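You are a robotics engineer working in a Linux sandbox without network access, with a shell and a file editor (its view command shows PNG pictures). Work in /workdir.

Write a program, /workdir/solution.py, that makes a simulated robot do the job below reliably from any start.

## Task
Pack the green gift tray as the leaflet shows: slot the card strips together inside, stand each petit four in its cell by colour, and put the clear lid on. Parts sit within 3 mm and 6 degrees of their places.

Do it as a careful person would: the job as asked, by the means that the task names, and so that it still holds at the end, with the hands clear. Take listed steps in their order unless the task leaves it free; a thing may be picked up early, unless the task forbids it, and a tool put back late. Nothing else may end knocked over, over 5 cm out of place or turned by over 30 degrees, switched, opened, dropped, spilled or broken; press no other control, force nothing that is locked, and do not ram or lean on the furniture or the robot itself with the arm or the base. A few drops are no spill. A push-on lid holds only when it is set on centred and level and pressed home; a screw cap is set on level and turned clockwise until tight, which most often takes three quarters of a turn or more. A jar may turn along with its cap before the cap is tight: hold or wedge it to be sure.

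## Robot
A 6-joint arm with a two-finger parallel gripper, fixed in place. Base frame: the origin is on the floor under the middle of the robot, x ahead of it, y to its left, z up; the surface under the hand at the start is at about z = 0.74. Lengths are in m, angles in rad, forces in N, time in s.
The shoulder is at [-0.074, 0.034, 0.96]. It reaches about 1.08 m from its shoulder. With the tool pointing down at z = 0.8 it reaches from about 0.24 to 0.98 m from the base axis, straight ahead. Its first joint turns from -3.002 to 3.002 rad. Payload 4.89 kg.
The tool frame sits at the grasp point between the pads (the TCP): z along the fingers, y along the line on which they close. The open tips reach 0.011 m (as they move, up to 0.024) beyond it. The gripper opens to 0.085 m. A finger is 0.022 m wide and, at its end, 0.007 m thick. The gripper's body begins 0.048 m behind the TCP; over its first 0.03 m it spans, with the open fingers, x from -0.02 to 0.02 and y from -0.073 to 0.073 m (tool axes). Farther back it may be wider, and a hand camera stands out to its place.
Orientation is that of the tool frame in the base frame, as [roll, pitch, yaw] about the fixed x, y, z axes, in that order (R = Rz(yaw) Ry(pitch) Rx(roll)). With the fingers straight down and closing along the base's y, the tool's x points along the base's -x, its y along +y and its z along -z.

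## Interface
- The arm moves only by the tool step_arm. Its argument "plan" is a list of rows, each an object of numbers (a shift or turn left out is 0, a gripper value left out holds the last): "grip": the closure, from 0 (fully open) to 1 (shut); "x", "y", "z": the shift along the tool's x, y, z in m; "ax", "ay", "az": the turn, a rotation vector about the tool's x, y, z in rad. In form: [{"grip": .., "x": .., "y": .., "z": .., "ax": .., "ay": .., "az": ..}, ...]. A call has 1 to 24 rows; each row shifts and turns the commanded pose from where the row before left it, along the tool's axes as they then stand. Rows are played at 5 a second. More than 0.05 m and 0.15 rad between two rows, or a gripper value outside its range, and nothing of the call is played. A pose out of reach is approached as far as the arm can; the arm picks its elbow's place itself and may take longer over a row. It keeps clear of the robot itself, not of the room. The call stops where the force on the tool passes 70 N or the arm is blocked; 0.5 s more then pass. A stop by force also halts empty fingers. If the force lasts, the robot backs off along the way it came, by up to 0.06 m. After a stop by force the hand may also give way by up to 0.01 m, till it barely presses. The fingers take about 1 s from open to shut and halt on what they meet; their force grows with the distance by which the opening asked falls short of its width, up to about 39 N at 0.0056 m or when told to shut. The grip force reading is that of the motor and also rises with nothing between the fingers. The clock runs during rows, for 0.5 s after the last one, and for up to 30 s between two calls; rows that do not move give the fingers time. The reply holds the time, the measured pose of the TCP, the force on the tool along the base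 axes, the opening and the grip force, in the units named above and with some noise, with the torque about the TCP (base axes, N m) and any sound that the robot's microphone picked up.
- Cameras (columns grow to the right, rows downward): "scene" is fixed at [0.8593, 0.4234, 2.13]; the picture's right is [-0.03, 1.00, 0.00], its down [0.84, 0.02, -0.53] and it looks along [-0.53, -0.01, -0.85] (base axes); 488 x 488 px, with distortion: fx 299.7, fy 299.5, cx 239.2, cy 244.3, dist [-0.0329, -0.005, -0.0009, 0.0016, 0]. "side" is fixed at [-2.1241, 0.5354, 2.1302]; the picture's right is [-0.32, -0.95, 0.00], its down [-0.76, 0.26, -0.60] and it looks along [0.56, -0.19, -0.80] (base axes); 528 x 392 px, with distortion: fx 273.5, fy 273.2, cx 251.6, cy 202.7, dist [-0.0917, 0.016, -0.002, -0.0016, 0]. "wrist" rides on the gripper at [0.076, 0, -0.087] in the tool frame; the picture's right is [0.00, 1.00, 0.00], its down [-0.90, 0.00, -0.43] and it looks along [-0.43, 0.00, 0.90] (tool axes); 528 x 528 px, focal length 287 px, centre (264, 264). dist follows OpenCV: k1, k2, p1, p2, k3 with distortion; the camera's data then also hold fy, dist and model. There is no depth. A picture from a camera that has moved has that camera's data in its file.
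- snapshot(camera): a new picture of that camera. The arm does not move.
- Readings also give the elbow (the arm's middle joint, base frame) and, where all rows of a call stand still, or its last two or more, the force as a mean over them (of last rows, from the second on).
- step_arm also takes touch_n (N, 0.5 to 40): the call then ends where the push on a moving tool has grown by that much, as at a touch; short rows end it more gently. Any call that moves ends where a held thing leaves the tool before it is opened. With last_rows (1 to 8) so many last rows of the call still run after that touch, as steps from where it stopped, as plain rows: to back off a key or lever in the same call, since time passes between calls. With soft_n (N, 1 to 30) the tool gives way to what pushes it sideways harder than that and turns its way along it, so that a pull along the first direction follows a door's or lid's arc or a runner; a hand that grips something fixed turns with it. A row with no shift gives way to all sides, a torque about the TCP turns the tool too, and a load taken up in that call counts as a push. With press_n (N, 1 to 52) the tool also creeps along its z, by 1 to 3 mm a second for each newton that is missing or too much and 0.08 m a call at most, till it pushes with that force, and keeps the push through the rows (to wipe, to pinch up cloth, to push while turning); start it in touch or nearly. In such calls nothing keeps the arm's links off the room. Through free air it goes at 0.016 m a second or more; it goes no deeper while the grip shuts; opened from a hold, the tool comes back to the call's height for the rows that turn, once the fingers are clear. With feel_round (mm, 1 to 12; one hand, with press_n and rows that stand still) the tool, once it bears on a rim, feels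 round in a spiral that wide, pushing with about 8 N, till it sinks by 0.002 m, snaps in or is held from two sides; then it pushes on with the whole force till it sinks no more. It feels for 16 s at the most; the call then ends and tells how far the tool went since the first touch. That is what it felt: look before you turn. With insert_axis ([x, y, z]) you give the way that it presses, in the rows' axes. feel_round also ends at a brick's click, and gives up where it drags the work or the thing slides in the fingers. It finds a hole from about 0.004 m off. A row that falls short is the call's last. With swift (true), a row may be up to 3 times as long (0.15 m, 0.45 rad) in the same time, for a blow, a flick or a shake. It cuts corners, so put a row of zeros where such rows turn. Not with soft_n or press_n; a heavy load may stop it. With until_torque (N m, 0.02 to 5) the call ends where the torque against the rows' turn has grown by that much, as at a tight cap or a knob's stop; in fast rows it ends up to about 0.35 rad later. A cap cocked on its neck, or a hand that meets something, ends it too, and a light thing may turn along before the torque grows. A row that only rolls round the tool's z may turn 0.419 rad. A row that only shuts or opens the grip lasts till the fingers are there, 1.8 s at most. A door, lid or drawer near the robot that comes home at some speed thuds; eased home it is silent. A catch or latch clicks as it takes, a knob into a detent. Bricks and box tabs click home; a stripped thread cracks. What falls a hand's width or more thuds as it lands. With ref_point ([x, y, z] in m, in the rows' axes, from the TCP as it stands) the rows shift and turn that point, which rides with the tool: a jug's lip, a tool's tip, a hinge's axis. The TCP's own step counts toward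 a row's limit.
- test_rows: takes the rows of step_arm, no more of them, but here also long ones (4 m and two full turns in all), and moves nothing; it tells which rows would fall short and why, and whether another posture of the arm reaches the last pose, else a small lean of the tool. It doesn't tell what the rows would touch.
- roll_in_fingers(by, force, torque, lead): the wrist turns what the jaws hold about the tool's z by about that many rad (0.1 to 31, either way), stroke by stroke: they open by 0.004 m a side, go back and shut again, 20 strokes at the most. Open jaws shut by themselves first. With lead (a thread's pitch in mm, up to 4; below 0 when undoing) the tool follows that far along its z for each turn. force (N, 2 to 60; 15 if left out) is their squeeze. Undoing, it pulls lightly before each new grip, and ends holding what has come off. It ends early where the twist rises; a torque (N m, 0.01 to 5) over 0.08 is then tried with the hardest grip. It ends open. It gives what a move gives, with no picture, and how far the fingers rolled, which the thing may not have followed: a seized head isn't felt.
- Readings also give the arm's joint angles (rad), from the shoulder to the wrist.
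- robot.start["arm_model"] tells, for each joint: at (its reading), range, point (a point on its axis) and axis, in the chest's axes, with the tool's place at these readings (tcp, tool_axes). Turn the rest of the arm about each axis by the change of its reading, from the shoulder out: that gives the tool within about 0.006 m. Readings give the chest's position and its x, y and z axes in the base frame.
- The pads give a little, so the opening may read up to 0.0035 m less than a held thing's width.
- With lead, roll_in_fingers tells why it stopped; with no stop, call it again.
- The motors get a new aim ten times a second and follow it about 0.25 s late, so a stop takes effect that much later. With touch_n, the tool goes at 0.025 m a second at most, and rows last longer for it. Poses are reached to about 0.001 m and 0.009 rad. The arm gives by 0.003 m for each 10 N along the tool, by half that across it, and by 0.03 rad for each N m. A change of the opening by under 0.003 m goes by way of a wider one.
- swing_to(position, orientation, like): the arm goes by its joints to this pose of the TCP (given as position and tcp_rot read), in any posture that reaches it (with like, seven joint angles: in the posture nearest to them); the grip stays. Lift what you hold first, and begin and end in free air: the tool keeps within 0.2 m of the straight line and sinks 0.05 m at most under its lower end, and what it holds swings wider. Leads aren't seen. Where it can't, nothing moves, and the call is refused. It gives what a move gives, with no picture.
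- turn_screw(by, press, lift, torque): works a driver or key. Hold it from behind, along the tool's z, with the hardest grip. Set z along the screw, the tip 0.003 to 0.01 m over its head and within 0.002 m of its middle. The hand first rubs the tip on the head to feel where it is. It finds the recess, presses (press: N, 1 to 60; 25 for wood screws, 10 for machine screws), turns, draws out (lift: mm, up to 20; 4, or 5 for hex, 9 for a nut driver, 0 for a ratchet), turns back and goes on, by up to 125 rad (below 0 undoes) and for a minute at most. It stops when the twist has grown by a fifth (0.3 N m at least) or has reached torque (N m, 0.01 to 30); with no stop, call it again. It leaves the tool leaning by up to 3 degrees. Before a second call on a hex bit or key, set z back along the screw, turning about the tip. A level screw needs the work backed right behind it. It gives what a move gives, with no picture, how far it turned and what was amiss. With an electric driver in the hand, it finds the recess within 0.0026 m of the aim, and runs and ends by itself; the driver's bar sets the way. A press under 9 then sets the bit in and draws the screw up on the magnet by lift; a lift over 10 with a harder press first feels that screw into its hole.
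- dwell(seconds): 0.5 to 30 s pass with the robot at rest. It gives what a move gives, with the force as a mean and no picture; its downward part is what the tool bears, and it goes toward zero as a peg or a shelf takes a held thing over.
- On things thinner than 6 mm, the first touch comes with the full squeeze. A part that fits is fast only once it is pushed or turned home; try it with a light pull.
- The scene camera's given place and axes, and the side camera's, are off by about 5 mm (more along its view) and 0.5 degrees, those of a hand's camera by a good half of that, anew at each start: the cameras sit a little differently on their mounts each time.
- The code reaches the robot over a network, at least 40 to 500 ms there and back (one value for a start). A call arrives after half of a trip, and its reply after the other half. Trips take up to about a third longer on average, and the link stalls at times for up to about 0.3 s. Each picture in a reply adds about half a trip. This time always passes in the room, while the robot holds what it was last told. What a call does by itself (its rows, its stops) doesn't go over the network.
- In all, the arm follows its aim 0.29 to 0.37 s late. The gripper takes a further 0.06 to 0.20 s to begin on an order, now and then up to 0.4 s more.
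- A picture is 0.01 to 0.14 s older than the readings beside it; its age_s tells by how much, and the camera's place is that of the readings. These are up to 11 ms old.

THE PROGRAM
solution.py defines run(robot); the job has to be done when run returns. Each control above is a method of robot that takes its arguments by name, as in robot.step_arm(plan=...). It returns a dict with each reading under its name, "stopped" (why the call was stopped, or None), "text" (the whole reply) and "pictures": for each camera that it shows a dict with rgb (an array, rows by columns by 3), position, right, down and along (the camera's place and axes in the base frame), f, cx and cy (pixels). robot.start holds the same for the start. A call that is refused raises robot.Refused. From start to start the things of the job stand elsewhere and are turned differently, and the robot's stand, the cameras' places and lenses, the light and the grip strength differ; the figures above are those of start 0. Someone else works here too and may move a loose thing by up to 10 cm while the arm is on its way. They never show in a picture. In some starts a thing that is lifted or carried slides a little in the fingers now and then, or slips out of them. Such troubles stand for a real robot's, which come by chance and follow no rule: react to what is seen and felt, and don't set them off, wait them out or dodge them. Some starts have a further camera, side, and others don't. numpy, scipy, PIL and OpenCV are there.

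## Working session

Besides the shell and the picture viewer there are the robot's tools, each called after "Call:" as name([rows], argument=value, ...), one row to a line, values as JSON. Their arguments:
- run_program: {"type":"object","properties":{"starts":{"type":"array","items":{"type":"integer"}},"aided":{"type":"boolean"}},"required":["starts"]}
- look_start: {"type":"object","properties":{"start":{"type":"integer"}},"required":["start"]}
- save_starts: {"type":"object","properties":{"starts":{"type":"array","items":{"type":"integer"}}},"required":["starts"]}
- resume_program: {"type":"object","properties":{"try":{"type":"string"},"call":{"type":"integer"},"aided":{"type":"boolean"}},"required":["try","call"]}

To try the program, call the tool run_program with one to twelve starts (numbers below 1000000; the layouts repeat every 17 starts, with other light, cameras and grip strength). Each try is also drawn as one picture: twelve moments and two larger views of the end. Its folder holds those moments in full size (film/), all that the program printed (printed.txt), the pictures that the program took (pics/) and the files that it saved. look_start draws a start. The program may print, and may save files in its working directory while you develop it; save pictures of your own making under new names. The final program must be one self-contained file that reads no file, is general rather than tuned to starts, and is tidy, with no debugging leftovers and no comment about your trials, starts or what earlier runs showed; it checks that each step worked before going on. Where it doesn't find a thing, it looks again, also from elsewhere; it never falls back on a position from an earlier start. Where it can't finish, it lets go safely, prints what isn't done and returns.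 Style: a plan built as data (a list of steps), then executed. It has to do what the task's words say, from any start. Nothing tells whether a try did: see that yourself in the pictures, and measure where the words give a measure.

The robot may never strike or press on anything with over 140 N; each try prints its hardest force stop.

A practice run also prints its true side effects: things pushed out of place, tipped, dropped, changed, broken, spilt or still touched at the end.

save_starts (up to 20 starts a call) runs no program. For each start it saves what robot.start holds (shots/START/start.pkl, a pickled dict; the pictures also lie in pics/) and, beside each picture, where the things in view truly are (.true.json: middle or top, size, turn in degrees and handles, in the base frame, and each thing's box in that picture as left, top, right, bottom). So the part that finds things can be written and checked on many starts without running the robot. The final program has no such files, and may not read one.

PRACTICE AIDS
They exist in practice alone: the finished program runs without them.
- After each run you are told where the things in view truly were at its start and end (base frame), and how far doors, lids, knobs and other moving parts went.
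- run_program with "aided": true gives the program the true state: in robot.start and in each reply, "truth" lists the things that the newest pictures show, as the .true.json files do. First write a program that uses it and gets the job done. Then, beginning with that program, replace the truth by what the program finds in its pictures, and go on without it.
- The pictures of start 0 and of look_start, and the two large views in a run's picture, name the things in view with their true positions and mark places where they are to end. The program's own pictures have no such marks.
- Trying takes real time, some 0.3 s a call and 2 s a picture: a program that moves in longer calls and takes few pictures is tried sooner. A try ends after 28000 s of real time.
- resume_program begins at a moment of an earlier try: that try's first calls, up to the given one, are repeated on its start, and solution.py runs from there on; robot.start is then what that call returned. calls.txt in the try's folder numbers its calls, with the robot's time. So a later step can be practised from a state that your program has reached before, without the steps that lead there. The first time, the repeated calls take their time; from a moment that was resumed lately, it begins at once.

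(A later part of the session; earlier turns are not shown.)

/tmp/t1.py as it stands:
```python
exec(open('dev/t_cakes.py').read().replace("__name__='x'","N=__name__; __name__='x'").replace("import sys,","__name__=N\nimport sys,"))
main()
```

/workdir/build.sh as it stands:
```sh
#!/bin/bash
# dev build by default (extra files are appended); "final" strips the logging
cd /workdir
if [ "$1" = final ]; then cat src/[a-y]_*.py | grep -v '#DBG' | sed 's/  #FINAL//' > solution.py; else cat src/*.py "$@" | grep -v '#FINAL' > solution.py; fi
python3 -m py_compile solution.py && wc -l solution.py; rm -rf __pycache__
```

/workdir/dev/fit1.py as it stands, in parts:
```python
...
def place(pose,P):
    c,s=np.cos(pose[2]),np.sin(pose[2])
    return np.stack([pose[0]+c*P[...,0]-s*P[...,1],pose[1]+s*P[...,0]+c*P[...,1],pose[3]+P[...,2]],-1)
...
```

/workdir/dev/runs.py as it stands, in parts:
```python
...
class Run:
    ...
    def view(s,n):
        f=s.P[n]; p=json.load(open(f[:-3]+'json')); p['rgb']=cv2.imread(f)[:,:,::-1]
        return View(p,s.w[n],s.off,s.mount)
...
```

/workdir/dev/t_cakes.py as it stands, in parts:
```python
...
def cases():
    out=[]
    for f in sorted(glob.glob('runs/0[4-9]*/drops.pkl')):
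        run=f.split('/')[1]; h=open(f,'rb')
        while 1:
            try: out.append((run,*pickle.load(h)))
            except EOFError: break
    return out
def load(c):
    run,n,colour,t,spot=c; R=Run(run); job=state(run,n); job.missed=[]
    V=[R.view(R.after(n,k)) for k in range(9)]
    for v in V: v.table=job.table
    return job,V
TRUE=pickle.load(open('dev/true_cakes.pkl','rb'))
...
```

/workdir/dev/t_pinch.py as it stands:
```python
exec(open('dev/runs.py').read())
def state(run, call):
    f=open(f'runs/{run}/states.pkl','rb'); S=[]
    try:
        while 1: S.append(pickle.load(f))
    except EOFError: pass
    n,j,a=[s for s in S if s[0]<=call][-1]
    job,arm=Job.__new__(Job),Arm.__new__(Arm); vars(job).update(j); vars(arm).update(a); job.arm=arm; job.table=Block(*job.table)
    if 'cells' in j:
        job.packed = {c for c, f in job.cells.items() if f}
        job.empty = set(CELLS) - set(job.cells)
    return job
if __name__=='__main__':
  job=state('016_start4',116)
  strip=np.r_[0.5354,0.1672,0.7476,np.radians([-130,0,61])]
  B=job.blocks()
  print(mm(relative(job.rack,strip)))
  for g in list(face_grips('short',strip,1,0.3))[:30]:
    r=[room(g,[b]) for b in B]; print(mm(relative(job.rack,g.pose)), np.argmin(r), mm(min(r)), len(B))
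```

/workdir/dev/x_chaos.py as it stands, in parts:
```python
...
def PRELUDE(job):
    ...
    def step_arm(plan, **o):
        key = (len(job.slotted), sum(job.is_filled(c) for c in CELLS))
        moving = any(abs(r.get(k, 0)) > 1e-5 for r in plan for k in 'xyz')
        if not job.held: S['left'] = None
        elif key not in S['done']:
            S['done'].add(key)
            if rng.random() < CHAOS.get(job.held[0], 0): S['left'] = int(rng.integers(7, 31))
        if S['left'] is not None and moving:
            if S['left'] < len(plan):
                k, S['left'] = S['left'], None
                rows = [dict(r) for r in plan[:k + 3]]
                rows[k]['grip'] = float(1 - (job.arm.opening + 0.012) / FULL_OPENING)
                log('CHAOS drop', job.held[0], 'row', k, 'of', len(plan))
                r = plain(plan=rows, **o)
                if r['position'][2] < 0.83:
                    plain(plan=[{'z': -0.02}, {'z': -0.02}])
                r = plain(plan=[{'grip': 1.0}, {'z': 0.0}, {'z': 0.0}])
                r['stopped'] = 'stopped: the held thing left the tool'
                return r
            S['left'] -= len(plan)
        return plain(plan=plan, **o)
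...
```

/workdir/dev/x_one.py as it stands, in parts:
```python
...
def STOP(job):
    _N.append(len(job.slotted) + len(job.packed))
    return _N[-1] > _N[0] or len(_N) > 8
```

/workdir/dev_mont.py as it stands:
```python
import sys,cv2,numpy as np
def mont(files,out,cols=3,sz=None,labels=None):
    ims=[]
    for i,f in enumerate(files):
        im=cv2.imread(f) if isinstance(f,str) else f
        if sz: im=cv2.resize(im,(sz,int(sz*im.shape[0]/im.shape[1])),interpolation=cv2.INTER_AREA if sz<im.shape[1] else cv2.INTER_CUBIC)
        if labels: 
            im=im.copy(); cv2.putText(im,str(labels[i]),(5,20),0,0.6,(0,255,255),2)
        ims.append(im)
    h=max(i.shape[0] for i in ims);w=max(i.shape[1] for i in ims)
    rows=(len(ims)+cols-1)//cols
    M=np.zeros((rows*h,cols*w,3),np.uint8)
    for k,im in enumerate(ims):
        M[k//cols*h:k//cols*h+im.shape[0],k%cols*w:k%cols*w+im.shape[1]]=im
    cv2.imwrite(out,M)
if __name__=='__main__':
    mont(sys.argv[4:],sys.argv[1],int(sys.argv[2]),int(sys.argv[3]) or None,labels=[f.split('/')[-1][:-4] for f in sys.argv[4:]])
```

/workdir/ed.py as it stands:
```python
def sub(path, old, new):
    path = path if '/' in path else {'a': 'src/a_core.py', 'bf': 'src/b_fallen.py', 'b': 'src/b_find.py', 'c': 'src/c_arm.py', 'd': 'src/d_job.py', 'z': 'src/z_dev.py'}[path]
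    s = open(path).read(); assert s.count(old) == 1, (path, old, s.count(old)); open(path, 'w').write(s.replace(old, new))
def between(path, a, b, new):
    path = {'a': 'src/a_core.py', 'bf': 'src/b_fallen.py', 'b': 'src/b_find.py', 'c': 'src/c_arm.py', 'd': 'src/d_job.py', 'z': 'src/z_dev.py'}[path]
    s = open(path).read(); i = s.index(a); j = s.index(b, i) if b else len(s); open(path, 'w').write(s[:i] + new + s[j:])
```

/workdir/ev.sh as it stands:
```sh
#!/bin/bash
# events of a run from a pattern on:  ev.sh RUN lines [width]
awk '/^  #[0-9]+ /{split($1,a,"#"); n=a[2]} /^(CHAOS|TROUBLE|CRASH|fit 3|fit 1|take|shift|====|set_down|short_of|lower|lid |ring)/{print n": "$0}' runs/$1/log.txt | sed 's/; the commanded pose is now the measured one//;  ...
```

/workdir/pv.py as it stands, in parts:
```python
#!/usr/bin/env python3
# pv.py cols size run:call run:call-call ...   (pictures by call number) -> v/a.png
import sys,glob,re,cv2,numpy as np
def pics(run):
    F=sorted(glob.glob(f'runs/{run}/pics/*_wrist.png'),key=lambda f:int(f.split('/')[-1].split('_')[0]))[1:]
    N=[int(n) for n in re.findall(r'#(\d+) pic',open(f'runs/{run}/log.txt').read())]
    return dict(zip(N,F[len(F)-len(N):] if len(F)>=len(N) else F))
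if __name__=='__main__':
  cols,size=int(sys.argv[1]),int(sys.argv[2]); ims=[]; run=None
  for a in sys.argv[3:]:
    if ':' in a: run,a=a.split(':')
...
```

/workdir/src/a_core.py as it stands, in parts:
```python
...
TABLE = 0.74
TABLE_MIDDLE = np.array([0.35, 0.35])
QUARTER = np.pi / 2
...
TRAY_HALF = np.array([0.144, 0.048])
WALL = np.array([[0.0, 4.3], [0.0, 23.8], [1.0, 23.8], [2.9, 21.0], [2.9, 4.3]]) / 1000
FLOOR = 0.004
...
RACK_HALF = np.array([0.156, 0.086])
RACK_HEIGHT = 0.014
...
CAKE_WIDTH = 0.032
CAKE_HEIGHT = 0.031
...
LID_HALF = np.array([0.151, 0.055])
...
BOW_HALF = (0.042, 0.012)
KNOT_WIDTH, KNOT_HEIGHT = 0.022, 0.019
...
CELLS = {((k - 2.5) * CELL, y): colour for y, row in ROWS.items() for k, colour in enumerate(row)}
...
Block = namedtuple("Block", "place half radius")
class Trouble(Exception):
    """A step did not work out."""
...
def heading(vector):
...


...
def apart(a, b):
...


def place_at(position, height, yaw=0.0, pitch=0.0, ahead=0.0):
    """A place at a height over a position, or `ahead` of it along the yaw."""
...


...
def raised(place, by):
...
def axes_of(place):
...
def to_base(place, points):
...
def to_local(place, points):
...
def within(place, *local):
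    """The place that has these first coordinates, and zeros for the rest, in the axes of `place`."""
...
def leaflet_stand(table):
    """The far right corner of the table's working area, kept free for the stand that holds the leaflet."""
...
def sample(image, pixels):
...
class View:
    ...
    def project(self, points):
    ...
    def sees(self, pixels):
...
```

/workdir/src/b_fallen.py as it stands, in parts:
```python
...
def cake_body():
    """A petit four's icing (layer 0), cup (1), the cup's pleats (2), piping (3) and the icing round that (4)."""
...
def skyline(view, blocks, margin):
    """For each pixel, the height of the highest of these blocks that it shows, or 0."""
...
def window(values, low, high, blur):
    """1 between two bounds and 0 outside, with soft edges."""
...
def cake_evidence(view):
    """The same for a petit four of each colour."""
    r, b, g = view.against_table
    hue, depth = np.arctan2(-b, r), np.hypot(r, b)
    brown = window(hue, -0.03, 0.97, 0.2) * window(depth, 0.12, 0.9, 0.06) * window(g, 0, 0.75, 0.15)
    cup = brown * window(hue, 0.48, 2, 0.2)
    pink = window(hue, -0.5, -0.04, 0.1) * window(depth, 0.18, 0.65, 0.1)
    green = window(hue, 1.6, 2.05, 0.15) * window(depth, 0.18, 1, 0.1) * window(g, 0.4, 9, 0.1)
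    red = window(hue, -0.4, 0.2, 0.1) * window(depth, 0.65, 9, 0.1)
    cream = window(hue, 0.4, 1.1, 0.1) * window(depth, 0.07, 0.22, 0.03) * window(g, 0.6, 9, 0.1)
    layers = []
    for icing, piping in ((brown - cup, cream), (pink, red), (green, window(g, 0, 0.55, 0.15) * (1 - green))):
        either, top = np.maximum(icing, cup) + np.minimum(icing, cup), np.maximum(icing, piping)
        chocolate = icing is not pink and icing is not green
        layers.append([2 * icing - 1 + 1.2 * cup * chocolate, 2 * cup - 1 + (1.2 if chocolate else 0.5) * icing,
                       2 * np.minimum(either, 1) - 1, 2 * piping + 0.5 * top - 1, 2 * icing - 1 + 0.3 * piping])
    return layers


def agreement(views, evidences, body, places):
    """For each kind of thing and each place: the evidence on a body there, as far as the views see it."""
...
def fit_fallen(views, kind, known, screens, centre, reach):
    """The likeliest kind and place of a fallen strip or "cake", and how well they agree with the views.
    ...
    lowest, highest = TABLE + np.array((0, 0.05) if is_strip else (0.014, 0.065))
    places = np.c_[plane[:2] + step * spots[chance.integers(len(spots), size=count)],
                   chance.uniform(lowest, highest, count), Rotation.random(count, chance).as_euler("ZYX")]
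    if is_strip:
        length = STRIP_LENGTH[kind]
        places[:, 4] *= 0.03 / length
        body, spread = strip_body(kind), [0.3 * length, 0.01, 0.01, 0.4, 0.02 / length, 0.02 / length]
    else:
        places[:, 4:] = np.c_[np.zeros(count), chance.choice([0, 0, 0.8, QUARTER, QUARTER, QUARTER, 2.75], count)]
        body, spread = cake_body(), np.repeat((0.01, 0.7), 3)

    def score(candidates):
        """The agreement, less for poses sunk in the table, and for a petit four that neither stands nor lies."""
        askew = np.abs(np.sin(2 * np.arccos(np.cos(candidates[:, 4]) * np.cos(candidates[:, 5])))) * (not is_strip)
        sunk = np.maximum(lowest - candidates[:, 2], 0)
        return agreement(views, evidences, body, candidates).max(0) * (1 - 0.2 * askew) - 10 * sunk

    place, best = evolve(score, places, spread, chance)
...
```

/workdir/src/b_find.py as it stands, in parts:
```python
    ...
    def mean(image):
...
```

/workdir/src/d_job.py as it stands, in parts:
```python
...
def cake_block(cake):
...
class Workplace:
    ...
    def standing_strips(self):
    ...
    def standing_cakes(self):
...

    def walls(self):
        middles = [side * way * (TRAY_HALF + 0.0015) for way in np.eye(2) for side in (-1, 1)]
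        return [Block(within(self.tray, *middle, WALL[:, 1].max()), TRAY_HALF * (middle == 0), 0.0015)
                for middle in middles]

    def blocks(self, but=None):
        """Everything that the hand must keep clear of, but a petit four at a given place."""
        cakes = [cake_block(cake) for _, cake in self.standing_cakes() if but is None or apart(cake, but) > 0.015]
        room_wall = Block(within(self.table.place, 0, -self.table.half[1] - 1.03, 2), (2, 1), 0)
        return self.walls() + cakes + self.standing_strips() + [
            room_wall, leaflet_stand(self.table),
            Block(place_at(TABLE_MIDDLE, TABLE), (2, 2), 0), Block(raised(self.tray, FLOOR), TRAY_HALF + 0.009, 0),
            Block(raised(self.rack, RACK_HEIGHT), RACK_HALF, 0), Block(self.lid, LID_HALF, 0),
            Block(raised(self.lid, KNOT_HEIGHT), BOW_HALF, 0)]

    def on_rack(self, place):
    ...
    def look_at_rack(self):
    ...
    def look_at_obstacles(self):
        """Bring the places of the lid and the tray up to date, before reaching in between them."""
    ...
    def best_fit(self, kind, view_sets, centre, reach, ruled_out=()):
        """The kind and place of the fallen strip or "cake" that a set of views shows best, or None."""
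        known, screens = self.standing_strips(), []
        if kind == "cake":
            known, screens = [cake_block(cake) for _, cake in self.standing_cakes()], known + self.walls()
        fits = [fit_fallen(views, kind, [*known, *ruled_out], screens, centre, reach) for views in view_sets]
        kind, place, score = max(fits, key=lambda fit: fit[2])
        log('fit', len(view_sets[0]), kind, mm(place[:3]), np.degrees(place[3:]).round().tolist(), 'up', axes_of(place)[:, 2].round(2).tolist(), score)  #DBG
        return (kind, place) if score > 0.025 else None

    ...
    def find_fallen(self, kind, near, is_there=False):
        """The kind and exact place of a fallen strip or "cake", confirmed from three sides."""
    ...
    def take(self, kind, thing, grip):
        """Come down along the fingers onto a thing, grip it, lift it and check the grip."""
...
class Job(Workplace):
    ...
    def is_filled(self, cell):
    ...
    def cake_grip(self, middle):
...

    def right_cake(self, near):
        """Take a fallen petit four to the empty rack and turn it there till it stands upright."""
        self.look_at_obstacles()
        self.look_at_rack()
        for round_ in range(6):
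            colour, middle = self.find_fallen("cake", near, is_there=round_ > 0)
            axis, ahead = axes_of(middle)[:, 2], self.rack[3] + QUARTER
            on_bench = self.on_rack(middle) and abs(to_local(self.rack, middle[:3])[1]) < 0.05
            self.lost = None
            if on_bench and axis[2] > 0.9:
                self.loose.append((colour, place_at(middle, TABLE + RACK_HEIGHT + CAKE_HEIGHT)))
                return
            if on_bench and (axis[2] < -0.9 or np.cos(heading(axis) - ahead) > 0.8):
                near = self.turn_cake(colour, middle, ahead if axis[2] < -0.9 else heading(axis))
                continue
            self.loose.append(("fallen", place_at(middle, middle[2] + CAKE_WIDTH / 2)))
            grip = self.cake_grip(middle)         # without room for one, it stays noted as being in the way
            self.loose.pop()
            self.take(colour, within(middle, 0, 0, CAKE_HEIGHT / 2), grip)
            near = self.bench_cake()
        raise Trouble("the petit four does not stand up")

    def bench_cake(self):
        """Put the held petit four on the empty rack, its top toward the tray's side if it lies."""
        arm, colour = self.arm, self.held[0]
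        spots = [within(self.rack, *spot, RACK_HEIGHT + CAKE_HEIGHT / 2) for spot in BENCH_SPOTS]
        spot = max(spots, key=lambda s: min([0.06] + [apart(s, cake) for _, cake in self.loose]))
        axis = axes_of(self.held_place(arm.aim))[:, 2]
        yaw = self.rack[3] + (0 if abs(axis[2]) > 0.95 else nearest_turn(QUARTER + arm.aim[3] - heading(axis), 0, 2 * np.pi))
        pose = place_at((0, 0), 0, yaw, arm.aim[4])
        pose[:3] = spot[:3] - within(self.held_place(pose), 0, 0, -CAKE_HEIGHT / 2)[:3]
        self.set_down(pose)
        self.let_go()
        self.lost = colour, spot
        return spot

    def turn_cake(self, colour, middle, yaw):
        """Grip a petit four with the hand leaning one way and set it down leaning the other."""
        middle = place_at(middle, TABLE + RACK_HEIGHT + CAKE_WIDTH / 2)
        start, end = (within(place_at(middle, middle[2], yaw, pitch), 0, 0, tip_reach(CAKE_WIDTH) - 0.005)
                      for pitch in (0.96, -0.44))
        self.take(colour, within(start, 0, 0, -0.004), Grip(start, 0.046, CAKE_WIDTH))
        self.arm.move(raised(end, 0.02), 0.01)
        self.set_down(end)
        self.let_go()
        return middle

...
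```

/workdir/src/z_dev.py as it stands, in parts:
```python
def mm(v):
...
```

Call:
resume_program(try="039_start12", call=192, aided=true)

```text
start 12: the program ran to its end; ended at 923 s after 185 calls; force stops 0; side effects: none; picture: runs/042_start12/film.png
truly, at the start (base frame, m): green gift tray middle [0.343, 0.482, 0.752], turned -42.0 degrees; long card strip middle [0.559, 0.211, 0.759], turned 47.0 degrees; short card strip middle [0.419, 0.245, 0.759], turned 47.0 degrees; short card strip middle [0.449, 0.218, 0.759], turned 47.0 degrees; short card strip middle [0.515, 0.348, 0.759], turned 47.0 degrees; short card strip middle [0.544, 0.32, 0.759], turned 47.0 degrees; brown chocolate petit four middle [-0.056, 0.714, 0.757], turned -77.0 degrees; pink raspberry petit four middle [0.012, 0.528, 0.757], turned 87.0 degrees; green pistachio petit four middle [0.073, 0.556, 0.761], turned 125.0 degrees; brown chocolate petit four middle [0.053, 0.689, 0.761], turned -45.0 degrees; pink raspberry petit four middle [0.095, 0.647, 0.761], turned -45.0 degrees; green pistachio petit four middle [0.138, 0.605, 0.761], turned -45.0 degrees; green pistachio petit four middle [0.18, 0.647, 0.761], turned -45.0 degrees; pink raspberry petit four middle [0.138, 0.689, 0.761], turned -45.0 degrees; brown chocolate petit four middle [0.089, 0.876, 0.757], turned 58.0 degrees; green pistachio petit four middle [0.223, 0.689, 0.761], turned -45.0 degrees
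truly, at the end (base frame, m): green gift tray middle [0.356, 0.496, 0.752], turned -42.0 degrees; long card strip middle [0.356, 0.496, 0.757], turned -42.0 degrees; short card strip middle [0.285, 0.56, 0.757], turned 49.0 degrees; short card strip middle [0.321, 0.528, 0.757], turned 49.0 degrees; short card strip middle [0.356, 0.497, 0.757], turned 48.0 degrees; short card strip middle [0.392, 0.464, 0.757], turned 48.0 degrees; short card strip middle [0.428, 0.432, 0.757], turned 48.0 degrees; brown chocolate petit four middle [0.54, 0.272, 0.772], turned -90.0 degrees; pink raspberry petit four middle [0.012, 0.528, 0.757], turned 87.0 degrees; green pistachio petit four middle [0.073, 0.556, 0.761], turned 125.0 degrees; brown chocolate petit four middle [0.359, 0.463, 0.761], turned 171.0 degrees; pink raspberry petit four middle [0.095, 0.647, 0.761], turned -45.0 degrees; green pistachio petit four middle [0.138, 0.605, 0.761], turned -45.0 degrees; green pistachio petit four middle [0.18, 0.647, 0.761], turned -45.0 degrees; pink raspberry petit four middle [0.138, 0.689, 0.761], turned -45.0 degrees; brown chocolate petit four middle [0.089, 0.876, 0.757], turned 58.0 degrees
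tries {}
```

```bash
cd /workdir && ./ev.sh 042_start12 40 170
```

```text
205: lid [225.5, 378.1, 783.4, -733.0, 0.0, 0.0] [225.5, 378.2, 783.4, -750.2, 0.0, -0.0]
216: fit 3 brown [350.1, 530.9, 760.2] [45.0, 0.0, 96.0] up [0.7, -0.71, -0.1] 0.149
223: fit 3 brown [350.3, 530.6, 760.9] [45.0, -1.0, 95.0] up [0.7, -0.71, -0.08] 0.137
226: take brown [352.1, 528.7, 792.9, 781.3, 0.0, 81.9] 0.035 left 0.0
231: set_down 2.2
241: fit 3 brown [483.8, 209.8, 768.4] [-130.0, -7.0, 91.0] up [-0.77, 0.64, -0.01] 0.168
245: take brown [472.4, 219.3, 780.4, 2448.8, 960.0, 0.0] 0.046 left 0.0
250: set_down 2.0
259: fit 3 brown [484.8, 208.1, 770.1] [-80.0, 0.0, -0.0] up [0.0, -0.0, 1.0] 0.148
261: ==== stand a brown petit four at (-24, 24) mm
266: ring brown [484.0, 207.8, 787.0] 1.0
269: take brown [484.0, 207.8, 802.1, 455.6, 0.0, 0.0] 0.044 left 0.0
271: TROUBLE stopped in row 6: the held thing left the tool
271: ==== tidy
278: ==== stand a brown petit four at (120, 24) mm
283: ring brown [-55.8, 714.1, 771.6] 1.0
286: take brown [-55.8, 714.1, 786.7, 1731.6, 0.0, 0.0] 0.044 left 0.0
289: TROUBLE stopped in row 23: the held thing left the tool
289: ==== tidy
300: lid [225.5, 378.2, 783.4, -733.0, 0.0, 0.0] [225.4, 378.2, 783.4, -750.9, -0.0, -0.0]
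311: fit 3 brown [359.9, 518.3, 762.6] [-168.0, -0.0, 180.0] up [-0.0, -0.0, -1.0] 0.162
318: fit 3 brown [359.5, 518.1, 760.2] [-24.0, -0.0, -179.0] up [0.01, 0.01, -1.0] 0.138
321: take brown [359.3, 517.9, 794.7, 1046.6, 0.0, 0.0] 0.044 left 0.0
325: set_down 0.7
334: fit 3 brown [539.6, 269.8, 767.9] [-180.0, 0.0, 180.0] up [0.0, 0.0, -1.0] 0.169
338: take brown [528.8, 279.9, 780.4, 2389.1, 960.0, 0.0] 0.046 left 0.0
340: TROUBLE the fingers did not get the brown one
340: ==== tidy
343: ==== slot in the short strip at -48 mm
350: ==== slot in the short strip at 0 mm
357: ==== stand a brown petit four at (24, -24) mm
362: ring brown [478.8, 215.3, 786.6] 1.0
365: take brown [478.8, 215.3, 801.6, 474.9, 0.0, 0.0] 0.044 left 0.0
371: lower 0.0 drop 4.0
```

```bash
cd /workdir && awk '/#334 pic/,/#343 /' runs/042_start12/log.txt | cut -c1-200; ./pv.py 3 528 042_start12:330-335; python3 - <<'EOF'
import pickle
f=open('/workdir/runs/042_start12/truth.pkl','rb')
try:
    while 1:
        n,t=pickle.load(f)
        if n in (318,332,334,342,349,359):
            print(n,[(x['centre'],x.get('tilt')) for x in t if 'brown' in x['name']])
except EOFError: pass
EOF
```

```text
  #334 pic
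fit 3 brown [539.6, 269.8, 767.9] [-180.0, 0.0, 180.0] up [0.0, 0.0, -1.0] 0.1690040900648042
  #335 t827.3 n3  [539.1, 290.9, 848.6] [3.138, 0.002, 1.557] F [-1.1, -0.9, -0.8] T [0.02, 0.02, 0.02] w 0.0462 0.0 mean force: [-0.1, -0.09, -0.08]
  #336 t833.1 n24  [521.9, 294.4, 849.0] [-3.142, -0.609, -2.213] F [0.0, 0.7, -0.2] T [-0.01, 0.03, 0.03] w 0.0462 0.1 
  #337 t837.9 n19  [513.6, 297.0, 796.8] [-3.14, -0.958, -0.756] F [-0.3, -0.5, 0.0] T [0.01, 0.02, -0.02] w 0.0462 0.0 mean force: [0.07, 0.23, -0.42]
  #338 t840.5 n8 {'touch_n': 2.5} [527.7, 281.1, 779.9] [-3.14, -0.958, -0.756] F [0.5, -0.1, 0.4] T [-0.02, -0.02, 0.0] w 0.0462 0.0 
  feel [-1.1, 1.2, -0.5, -3.5, -2.0, -1.6]
take brown [528.8, 279.9, 780.4, 2389.1, 960.0, 0.0] 0.046 left 0.0
  #339 t842.5 n3  [527.6, 281.2, 780.1] [-3.14, -0.958, -0.756] F [0.1, 0.6, 0.3] T [0.02, 0.0, 0.01] w 0.0402 40.1 mean force: [0.21, -0.05, 0.29]
  #340 t844.3 n3  [527.6, 281.2, 780.1] [-3.14, -0.958, -0.756] F [0.4, -0.4, 0.0] T [0.03, -0.02, -0.01] w 0.0461 0.2 mean force: [0.01, 0.13, 0.18]
TROUBLE the fingers did not get the brown one
==== tidy
  #341 t846.5 n6  [527.9, 281.2, 849.8] [-3.14, -0.958, -0.756] F [-0.9, -0.2, 0.7] T [0.04, -0.02, 0.04] w 0.0461 0.2 mean force: [0.11, 0.22, 0.09]
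  #342 t852.0 n22  [357.9, 496.6, 929.9] [3.138, -0.004, -2.297] F [0.6, -0.7, -0.2] T [0.0, 0.0, -0.02] w 0.0461 0.1 mean force: [-0.51, 0.32, 0.13]
  #343 pic
318 [([0.362, 0.522, 0.762], 134), ([0.089, 0.876, 0.757], 0)]
332 [([0.542, 0.275, 0.772], 134), ([0.479, 0.216, 0.771], 0), ([0.089, 0.876, 0.757], 0)]
334 [([0.542, 0.275, 0.772], 134), ([0.479, 0.216, 0.771], 0), ([0.089, 0.876, 0.757], 0)]
```

View /workdir/v/a.png

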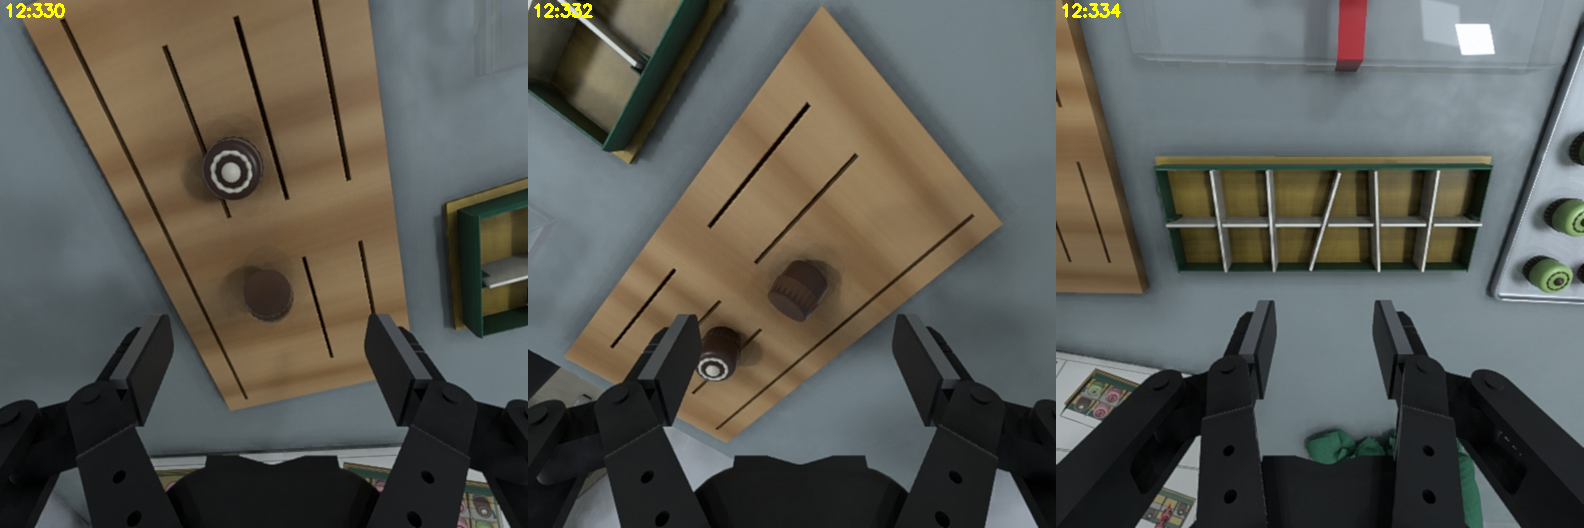

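```bash
cd /workdir && cat dev/runs.py | tail -n +6 | head -30; cat > /tmp/e6.py <<'EOF'
import sys; sys.path.insert(0,'/workdir')
from ed import *
sub('bf', '''        askew = np.abs(np.sin(2 * np.arccos(np.cos(candidates[:, 4]) * np.cos(candidates[:, 5])))) * (not is_strip)
        sunk = np.maximum(lowest - candidates[:, 2], 0)
        return agreement(views, evidences, body, candidates).max(0) * (1 - 0.2 * askew) - 10 * sunk
''', '''        tilt = np.arccos(np.cos(candidates[:, 4]) * np.cos(candidates[:, 5]))
        askew = np.minimum(tilt, np.abs(tilt - QUARTER)).clip(0, 0.25) * (not is_strip)
        sunk = np.maximum(lowest - candidates[:, 2], 0)
        return agreement(views, evidences, body, candidates).max(0) * (1 - 0.4 * askew) - 10 * sunk
''')
sub('bf', "[0, 0, 0.8, QUARTER, QUARTER, QUARTER, 2.75]", "[0, 0, 0.8, QUARTER, QUARTER, QUARTER, 2.35, 2.75]")
EOF
python3 /tmp/e6.py; ./build.sh; ls runs/042_start12/pics | head -4;  grep -c " pic" runs/042_start12/log.txt; ls runs/042_start12/pics/*wrist.png | wc -l
```

```text
exec(''.join(open(f).read() for f in sorted(glob.glob('src/[a-y]_*.py'))))
def mm(v): return None if v is None else np.round(np.asarray(v,float)*1000,1).tolist()
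def log(*a): pass
class Run:
    def __init__(s,name):
        s.name=name; s.P=pics(name); s.L=open(f'runs/{name}/log.txt').read().split('\n')
        o=[l for l in s.L if l.startswith('offset')]
        if o: s.off=np.array(eval(o[0][7:]))/1e3
        else:
            d=pickle.load(open(f'runs/{name}/start.pkl','rb')); p=json.load(open(f'runs/{name}/pics/000_wrist.json'))
            s.off=np.array(p['position'])-Rotation.from_euler('xyz',d['tcp_rot']).as_matrix()@CAMERA_AT-d['position']
        s.mount=np.zeros(6); s.w={}; s.notes=[]; w=0.085; n=0
        for l in s.L:
            m=re.match(r'  #(\d+) ',l)
            if m:
                n=int(m.group(1)); k=re.search(r' w (-?[\d.]+) ',l)
                if k: w=float(k.group(1))
                s.w[n]=w
            else: s.notes.append((n,l))
            if l.startswith('mount'):
                a=re.findall(r'\[[^\]]*\]',l); s.mount=np.array(eval(a[0]))/1e3; s.tray=np.array(eval(a[1]))/1e3
    def view(s,n):
        f=s.P[n]; p=json.load(open(f[:-3]+'json')); p['rgb']=cv2.imread(f)[:,:,::-1]
        return View(p,s.w[n],s.off,s.mount)
    def after(s,n,k=0): return [m for m in s.P if m>n][k]
1906 solution.py
236_wrist.json
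236_wrist.png
238_wrist.json
238_wrist.png
50
50
```

```bash
cd /workdir && python3 - <<'EOF'
from ed import *
sub('./pv.py', "key=lambda f:int(f.split('/')[-1].split('_')[0]))[1:]", "key=lambda f:int(f.split('/')[-1].split('_')[0])); F=[f for f in F if '/000_' not in f]")
EOF
cat > dev/t_c1.py <<'EOF'
__name__='x'
exec(open('dev/t_pinch.py').read())
import sys
def truths(run):
    f=open(f'runs/{run}/truth.pkl','rb'); T={}
    try:
        while 1: n,t=pickle.load(f); T[n]=t
    except EOFError: pass
    return T
def refit(run,last,reach=0.04,show=False):
    R=Run(run); job=state(run,last); N=sorted(n for n in R.P if n<=last)[-3:]; V=[R.view(n) for n in N]
    for v in V: v.table=job.table
    spot=np.mean([v.pose for v in V],0)
    T=truths(run); t=min((x for n in N for x in T[n] if 'petit' in x['name']),key=lambda x:apart(x['centre'],spot))
    known=[cake_block(c) for _,c in job.standing_cakes() if apart(c,t['centre'])>0.02]
    k,p,sc=fit_fallen(V,'cake',known,job.walls()+job.standing_strips(),spot,reach)
    a=axes_of(p)[:,2]
    print(run,last,k,mm(p[:3]+0.002*a),'tilt',round(np.degrees(np.arccos(a[2]))),'head',round(np.degrees(heading(a))),round(sc,3),'| true',t['centre'],t.get('tilt'))
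    return V,p,job
if len(sys.argv)>1:
    for a in sys.argv[2:]: refit(sys.argv[1],int(a))
EOF
OMP_NUM_THREADS=1 python3 dev/t_c1.py 042_start12 223 241 318 334
```

```text
Traceback (most recent call last):
  File "/workdir/dev/t_c1.py", line 21, in <module>
    for a in sys.argv[2:]: refit(sys.argv[1],int(a))
                           ~~~~~^^^^^^^^^^^^^^^^^^^^
  File "/workdir/dev/t_c1.py", line 11, in refit
    R=Run(run); job=state(run,last); N=sorted(n for n in R.P if n<=last)[-3:]; V=[R.view(n) for n in N]
                    ~~~~~^^^^^^^^^^
  File "<string>", line 7, in state
IndexError: list index out of range
```

```bash
cd /workdir && sed -i 's/n,j,a=\[s for s in S if s\[0\]<=call\]\[-1\]/n,j,a=([S[0]]+[s for s in S if s[0]<=call])[-1]/' dev/t_pinch.py; OMP_NUM_THREADS=1 python3 dev/t_c1.py 042_start12 223 241 318 334
```

```text
042_start12 223 brown [351.4, 529.0, 760.7] tilt 95 head -46 0.137 | true [0.353, 0.529, 0.76] 91
042_start12 241 brown [492.6, 200.8, 756.2] tilt 131 head 147 0.166 | true [0.482, 0.211, 0.77] 91
042_start12 318 brown [361.4, 521.7, 762.6] tilt 139 head 54 0.136 | true [0.362, 0.522, 0.762] 134
042_start12 334 brown [542.2, 273.8, 769.4] tilt 135 head 33 0.159 | true [0.542, 0.275, 0.772] 134
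```

```bash
cd /workdir && cat > /tmp/t3.py <<'EOF'
import sys; A=sys.argv[1:]; sys.argv=sys.argv[:1]
exec(open('dev/t_c1.py').read())
rows=[]
for a in A:
    run,last=a.split(':'); V,p,job=refit(run,int(last)); r=[]
    for v in V:
        c=np.round(v.project(p[:3])).astype(int); sl=np.s_[max(c[1]-60,0):c[1]+60,max(c[0]-60,0):c[0]+60]
        E=np.float32(cake_evidence(v))[0]
        im=v.rgb[...,::-1].astype(np.uint8).copy()
        for q in v.project(to_base(p,cake_body()[0][::3])): im[int(round(q[1])),int(round(q[0]))]=(0,255,0)
        ev=np.dstack([0*E[0],(E[1]+1)*127,(E[0]+1)*127]).clip(0,255).astype(np.uint8)
        r+= [cv2.resize(x[sl],(240,240),interpolation=cv2.INTER_NEAREST) for x in (im,ev)]
    rows.append(np.hstack(r))
cv2.imwrite('v/a.png',np.vstack(rows))
EOF
OMP_NUM_THREADS=1 python3 /tmp/t3.py 042_start12:241 042_start12:259 042_start12:334
```

```text
042_start12 241 brown [492.6, 200.8, 756.2] tilt 131 head 147 0.166 | true [0.482, 0.211, 0.77] 91
042_start12 259 brown [484.8, 208.2, 772.0] tilt 0 head -63 0.149 | true [0.485, 0.208, 0.771] 0
042_start12 334 brown [542.2, 273.8, 769.4] tilt 135 head 33 0.159 | true [0.542, 0.275, 0.772] 134
```

View /workdir/v/a.png

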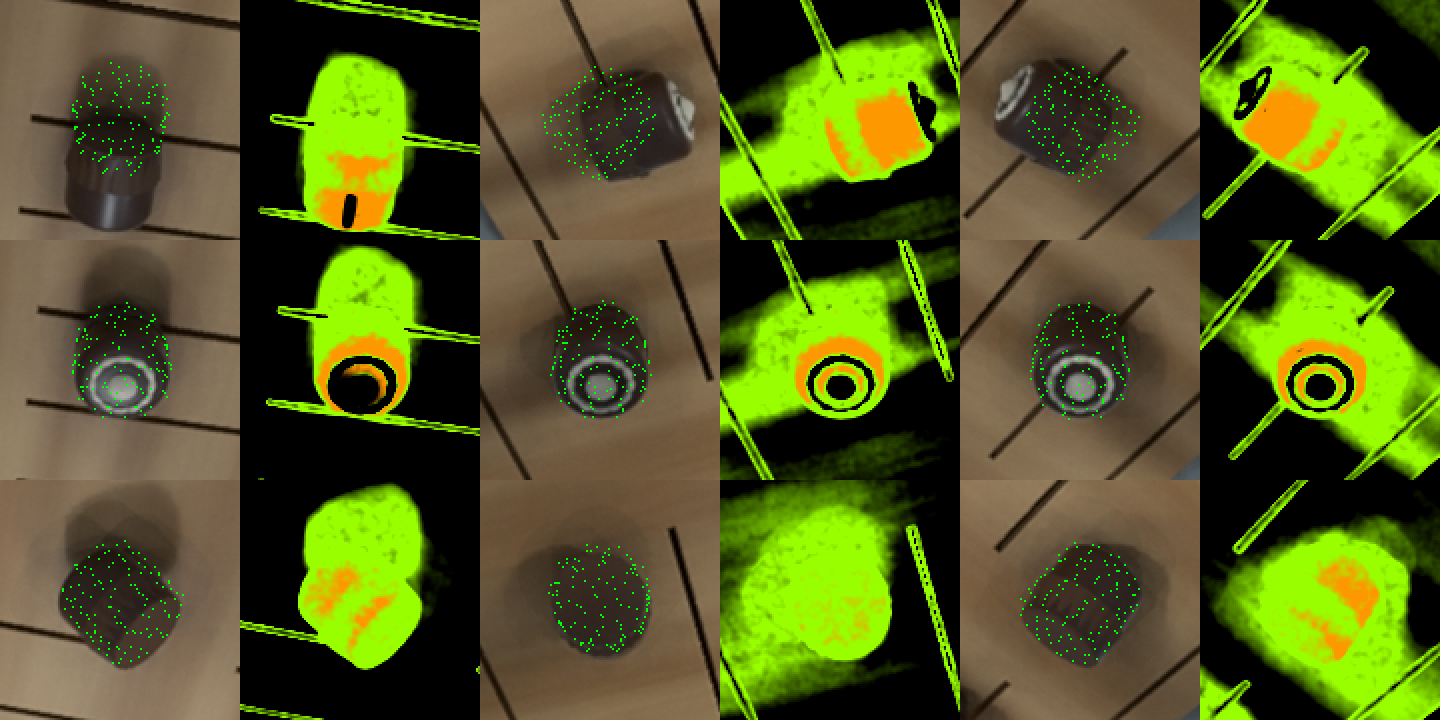

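```bash
cd /workdir && cat > /tmp/t4.py <<'EOF'
import sys; sys.argv=sys.argv[:1]
exec(open('dev/t_cakes.py').read())
import matplotlib
EOF
python3 -c "import matplotlib" 2>&1; cat > /tmp/t4.py <<'EOF'
import sys; sys.argv=sys.argv[:1]
exec(open('dev/t_cakes.py').read())
body=cake_body()
def hdg(v,px):
    r,b,g=(sample(x,px) for x in v.against_table); return np.c_[np.arctan2(-b,r),np.hypot(r,b),g]
S={}
for c in cases():
    run,n,colour,t,spot=c; job,V=load(c); T=TRUE[run,n]
    for v in V[3:6]:
        P=to_base(T,body[0]); N=body[1]@axes_of(T).T; ray=v.at-P; f=(ray*N).sum(1)/np.linalg.norm(ray,axis=1)
        px=v.project(P); sky=sample(skyline(v,job.walls()+job.standing_strips(),0.001),px)
        ok=(f>0.4)&(P[:,2]>sky)&v.sees(px)
        S.setdefault((run,'cup'),[]).append(hdg(v,px[ok&(body[2]==1)]))
        if colour=='brown': S.setdefault((run,'choc'),[]).append(hdg(v,px[ok&(body[2]==0)]))
    for v in V:
        g=np.array(list(product(np.linspace(-.14,.14,30),np.linspace(-.07,.07,15),[RACK_HEIGHT]))); px=v.project(to_base(job.rack,g)); ok=v.sees(px)
        S.setdefault((run,'wood'),[]).append(hdg(v,px[ok]))
for k in sorted(S,key=lambda k:k[::-1]):
    a=np.concatenate(S[k])
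    if len(a): print(k,len(a),*[np.percentile(a[:,i],[5,25,50,75,95]).round(2) for i in range(3)])
R=Run('042_start12'); job=state('042_start12',330)
v=R.view(330); v.table=job.table
c=np.round(v.project(np.array([.542,.274,.77]))).astype(int)
for dy in range(-60,50,8): print(dy,hdg(v,np.array([[c[0],c[1]+dy]],float))[0].round(2))
EOF
OMP_NUM_THREADS=1 python3 /tmp/t4.py
```

```text
Traceback (most recent call last):
  File "<string>", line 1, in <module>
    import matplotlib
ModuleNotFoundError: No module named 'matplotlib'
('040_start10', 'choc') 142 [0.66 0.78 0.85 0.93 1.06] [0.44 0.51 0.57 0.64 0.77] [0.19 0.25 0.28 0.3  0.32]
('040_start15', 'choc') 415 [-0.06  0.17  0.33  0.41  0.66] [0.13 0.25 0.33 0.38 0.49] [0.21 0.3  0.34 0.42 0.71]
('040_start16', 'choc') 140 [0.07 0.28 0.39 0.53 1.11] [0.16 0.28 0.37 0.42 0.76] [0.18 0.27 0.33 0.44 0.63]
('040_start3', 'choc') 141 [0.14 0.27 0.34 0.4  0.47] [0.13 0.21 0.28 0.35 0.43] [0.23 0.29 0.36 0.46 0.67]
('040_start7', 'choc') 213 [0.16 0.33 0.67 1.02 1.23] [0.18 0.34 0.42 0.67 1.1 ] [0.18 0.25 0.32 0.41 0.66]
('040_start8', 'choc') 280 [0.1  0.31 0.39 0.55 1.11] [0.15 0.26 0.35 0.41 0.84] [0.19 0.28 0.34 0.43 0.7 ]
('040_start10', 'cup') 152 [0.15 0.59 0.78 0.92 1.04] [0.31 0.38 0.44 0.51 0.64] [0.24 0.31 0.37 0.43 0.57]
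('040_start15', 'cup') 589 [0.27 0.47 0.57 0.69 0.94] [0.23 0.33 0.41 0.46 0.51] [0.22 0.32 0.37 0.43 0.54]
('040_start16', 'cup') 275 [0.24 0.44 0.53 0.59 0.7 ] [0.25 0.31 0.37 0.42 0.53] [0.28 0.4  0.44 0.52 0.65]
('040_start3', 'cup') 308 [0.12 0.44 0.59 0.73 0.96] [0.29 0.36 0.4  0.45 0.56] [0.24 0.33 0.4  0.45 0.59]
('040_start7', 'cup') 726 [0.44 0.57 0.64 0.71 1.06] [0.29 0.36 0.44 0.47 0.73] [0.22 0.34 0.39 0.46 0.55]
('040_start8', 'cup') 251 [0.31 0.47 0.58 0.66 1.1 ] [0.28 0.37 0.44 0.48 0.76] [0.2  0.3  0.38 0.46 0.57]
('040_start10', 'wood') 2603 [0.84 0.88 0.9  0.92 0.99] [0.42 0.44 0.47 0.51 0.69] [0.39 0.69 0.77 0.84 0.95]
('040_start15', 'wood') 2670 [0.85 0.87 0.89 0.9  1.01] [0.42 0.44 0.47 0.51 0.78] [0.29 0.68 0.76 0.84 0.93]
('040_start16', 'wood') 968 [0.86 0.89 0.91 0.93 0.99] [0.4  0.45 0.48 0.53 0.64] [0.32 0.67 0.75 0.81 0.87]
('040_start3', 'wood') 3223 [0.86 0.89 0.9  0.92 0.96] [0.42 0.44 0.47 0.51 0.59] [0.47 0.68 0.76 0.84 0.93]
('040_start7', 'wood') 1799 [0.84 0.87 0.89 0.9  0.95] [0.42 0.44 0.48 0.52 0.67] [0.37 0.7  0.79 0.87 0.98]
('040_start8', 'wood') 2953 [0.82 0.86 0.88 0.9  0.96] [0.39 0.43 0.46 0.5  0.61] [0.35 0.73 0.89 1.01 1.12]
-60 [0.81 0.39 1.  ]
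-52 [0.85 0.41 0.76]
-44 [0.91 0.44 0.64]
-36 [0.87 0.45 0.55]
-28 [0.84 0.46 0.35]
-20 [0.62 0.6  0.2 ]
-12 [0.47 0.44 0.25]
-4 [0.52 0.43 0.31]
4 [0.57 0.42 0.33]
12 [0.46 0.38 0.33]
20 [0.51 0.4  0.34]
28 [0.6  0.43 0.48]
36 [0.72 0.33 1.03]
44 [0.76 0.35 1.07]
```

```bash
cd /workdir && cat > /tmp/e7.py <<'EOF'
import sys; sys.path.insert(0,'/workdir')
from ed import *
sub('bf', '''    brown = window(hue, -0.03, 0.97, 0.2) * window(depth, 0.12, 0.9, 0.06) * window(g, 0, 0.75, 0.15)
''', '''    wood = window(hue, 0.79, 2, 0.08) * window(g, 0.38, 9, 0.1)
    brown = window(hue, -0.03, 0.97, 0.2) * window(depth, 0.12, 0.9, 0.06) * window(g, 0, 0.75, 0.15) * (1 - wood)
''')
sub('d', '''    def blocks(self, but=None):
        """Everything that the hand must keep clear of, but a petit four at a given place."""
        cakes = [cake_block(cake) for _, cake in self.standing_cakes() if but is None or apart(cake, but) > 0.015]
        room_wall = Block(within(self.table.place, 0, -self.table.half[1] - 1.03, 2), (2, 1), 0)
        return self.walls() + cakes + self.standing_strips() + [
            room_wall, leaflet_stand(self.table),
            Block(place_at(TABLE_MIDDLE, TABLE), (2, 2), 0), Block(raised(self.tray, FLOOR), TRAY_HALF + 0.009, 0),
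            Block(raised(self.rack, RACK_HEIGHT), RACK_HALF, 0), Block(self.lid, LID_HALF, 0),
            Block(raised(self.lid, KNOT_HEIGHT), BOW_HALF, 0)]
''', '''    def blocks(self, but=None):
        """Everything that the hand must keep clear of, but a petit four at a given place."""
        cakes = [cake_block(cake) for _, cake in self.standing_cakes() if but is None or apart(cake, but) > 0.015]
        room_wall = Block(within(self.table.place, 0, -self.table.half[1] - 1.03, 2), (2, 1), 0)
        return self.screens() + cakes + [
            room_wall, leaflet_stand(self.table),
            Block(place_at(TABLE_MIDDLE, TABLE), (2, 2), 0), Block(raised(self.tray, FLOOR), TRAY_HALF + 0.009, 0),
            Block(self.lid, LID_HALF, 0), Block(raised(self.lid, KNOT_HEIGHT), BOW_HALF, 0)]
''')
between('d', "    def walls(self):", "    def blocks(self", '''    def screens(self):
        """What may hide part of a petit four: the tray's walls, the strips and the rack."""
        middles = [side * way * (TRAY_HALF + 0.0015) for way in np.eye(2) for side in (-1, 1)]
        walls = [Block(within(self.tray, *middle, WALL[:, 1].max()), TRAY_HALF * (middle == 0), 0.0015)
                 for middle in middles]
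        return walls + self.standing_strips() + [Block(raised(self.rack, RACK_HEIGHT), RACK_HALF, 0)]

''')
sub('d', "known + self.walls()", "self.screens()")
sub('dev/t_c1.py', "job.walls()+job.standing_strips()", "job.screens()")
sub('dev/t_cakes.py', "job.walls()+job.standing_strips()", "job.screens()")
EOF
python3 /tmp/e7.py; OMP_NUM_THREADS=1 python3 /tmp/t3.py 042_start12:241 042_start12:259 042_start12:334 042_start12:223 042_start12:318;  OMP_NUM_THREADS=1 timeout 570 python3 /tmp/t1.py | cut -c1-70
```

```text
042_start12 241 brown [482.0, 211.1, 768.1] tilt 91 head 141 0.165 | true [0.482, 0.211, 0.77] 91
042_start12 259 brown [485.5, 207.8, 772.2] tilt 2 head 156 0.139 | true [0.485, 0.208, 0.771] 0
042_start12 334 brown [542.9, 274.1, 771.5] tilt 136 head 37 0.151 | true [0.542, 0.275, 0.772] 134
042_start12 223 brown [351.7, 528.9, 760.7] tilt 93 head -44 0.137 | true [0.353, 0.529, 0.76] 91
042_start12 318 brown [361.4, 521.9, 762.5] tilt 140 head 56 0.133 | true [0.362, 0.522, 0.762] 134
10:279 brown cell z785 t  0 |   0.079 e 0.4 z  1.4 a   2
10:322 green cell z760 t 91 |   0.077 e 0.6 z -0.2 a   4
10:365 pink       z798 t  0 |   0.144 e 0.2 z  1.0 a   1
10:408 brown cell z786 t  0 |   0.075 e38.4 z  0.0 a   2
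15:205 brown      z760 t 91 |   0.104 e 0.5 z  0.1 a   2
15:248 brown cell z760 t 91 |   0.112 e 0.6 z -0.3 a   1
15:292 pink       z763 t158 |   0.079 e 1.9 z  2.0 a   5
15:353 brown      z760 t 91 |   0.107 e 0.3 z -0.3 a   1
15:396 pink  cell z760 t 91 |   0.093 e 1.3 z -0.2 a   4
15:439 green      z760 t 91 | b 0.096 e40.0 z -0.8 a  63
16:310 pink       z802 t158 |   0.065 e 1.0 z -0.4 a   6
16:381 brown cell z760 t 91 |   0.092 e 0.6 z -0.2 a   1
 3:202 green cell z760 t 91 |   0.091 e 0.7 z  0.1 a   3
 3:245 brown      z757 t 96 |   0.123 e 1.1 z -0.8 a   7
 3:314 pink       z756 t 91 |   0.101 e 0.7 z  0.2 a   4
 3:357 green      z756 t 91 |   0.136 e 0.2 z  0.5 a   3
 3:400 pink       z798 t  0 |   0.165 e 0.5 z  1.0 a   0
 3:479 pink  cell z760 t 91 |   0.088 e 0.3 z  0.2 a   6
 7:201 pink       z760 t 91 |   0.120 e 0.6 z -0.0 a   3
 7:244 brown cell z763 t158 |   0.123 e 3.5 z -2.0 a  38
 7:287 pink  cell z760 t 91 |   0.073 e 0.4 z -0.5 a   3
 7:348 green      z760 t 91 |   0.129 e 0.4 z -0.4 a   1
 7:391 green      z759 t158 |   0.073 e 1.5 z  0.3 a   4
 7:456 brown cell z760 t 91 |   0.086 e 1.1 z -1.0 a   7
 8:246 pink       z756 t 91 |   0.081 e 0.2 z  0.4 a   4
 8:313 pink  cell z760 t 91 |   0.108 e 0.1 z -0.1 a   4
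 8:356 brown cell z760 t 91 |   0.100 e 1.1 z -0.4 a  14
 8:417 brown cell z760 t 91 |   0.106 e38.7 z -1.5 a  12
89
```

```bash
cd /workdir && cat > /tmp/e8.py <<'EOF'
import sys; sys.path.insert(0,'/workdir')
from ed import *
between('d', "    def right_cake(self, near):", "    def bench_cake(self):", '''    def right_cake(self, near):
        """Take a fallen petit four to the empty rack and turn it there till it stands upright."""
        self.look_at_obstacles()
        self.look_at_rack()
        for round_ in range(7):
            colour, middle = self.find_fallen("cake", near, is_there=round_ > 0)
            axis, ahead = axes_of(middle)[:, 2], self.rack[3] + QUARTER
            on_bench = self.on_rack(middle) and abs(to_local(self.rack, middle[:3])[1]) < 0.05
            self.lost = (colour, middle) if on_bench and axis[2] < 0.9 else None
            if on_bench and axis[2] >= 0.9:
                self.loose.append((colour, place_at(middle, TABLE + RACK_HEIGHT + CAKE_HEIGHT)))
                return
            if on_bench and (axis[2] < -0.97 or np.cos(heading(axis) - ahead) > 0.8):
                near = self.turn_cake(colour, middle, ahead if axis[2] < -0.97 else heading(axis))
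                continue
            self.loose.append(("fallen", place_at(middle, middle[2] + CAKE_WIDTH / 2)))
            grip = self.cake_grip(middle)         # without room for one, it stays noted as being in the way
            self.loose.pop()
            self.take(colour, within(middle, 0, 0, CAKE_HEIGHT / 2), grip)
            near = self.bench_cake()
        raise Trouble("the petit four does not stand up")

''')
sub('d', "        middle = place_at(middle, TABLE + RACK_HEIGHT + CAKE_WIDTH / 2)\n", "        middle = place_at(middle, TABLE + RACK_HEIGHT + CAKE_WIDTH / 2 + 0.001)\n")
sub('dev/x_chaos.py', "sum(job.is_filled(c) for c in CELLS))", "len(job.packed))")
EOF
python3 /tmp/e8.py; cat > dev/x_cfg.py <<'EOF'
CHAOS = {'brown': 1, 'pink': 1, 'green': 1, 'lid': 1}
MOST_TRIES = 5
SEED = 1
EOF
./build.sh dev/x_cfg.py dev/x_chaos.py
```

```text
1944 solution.py
```

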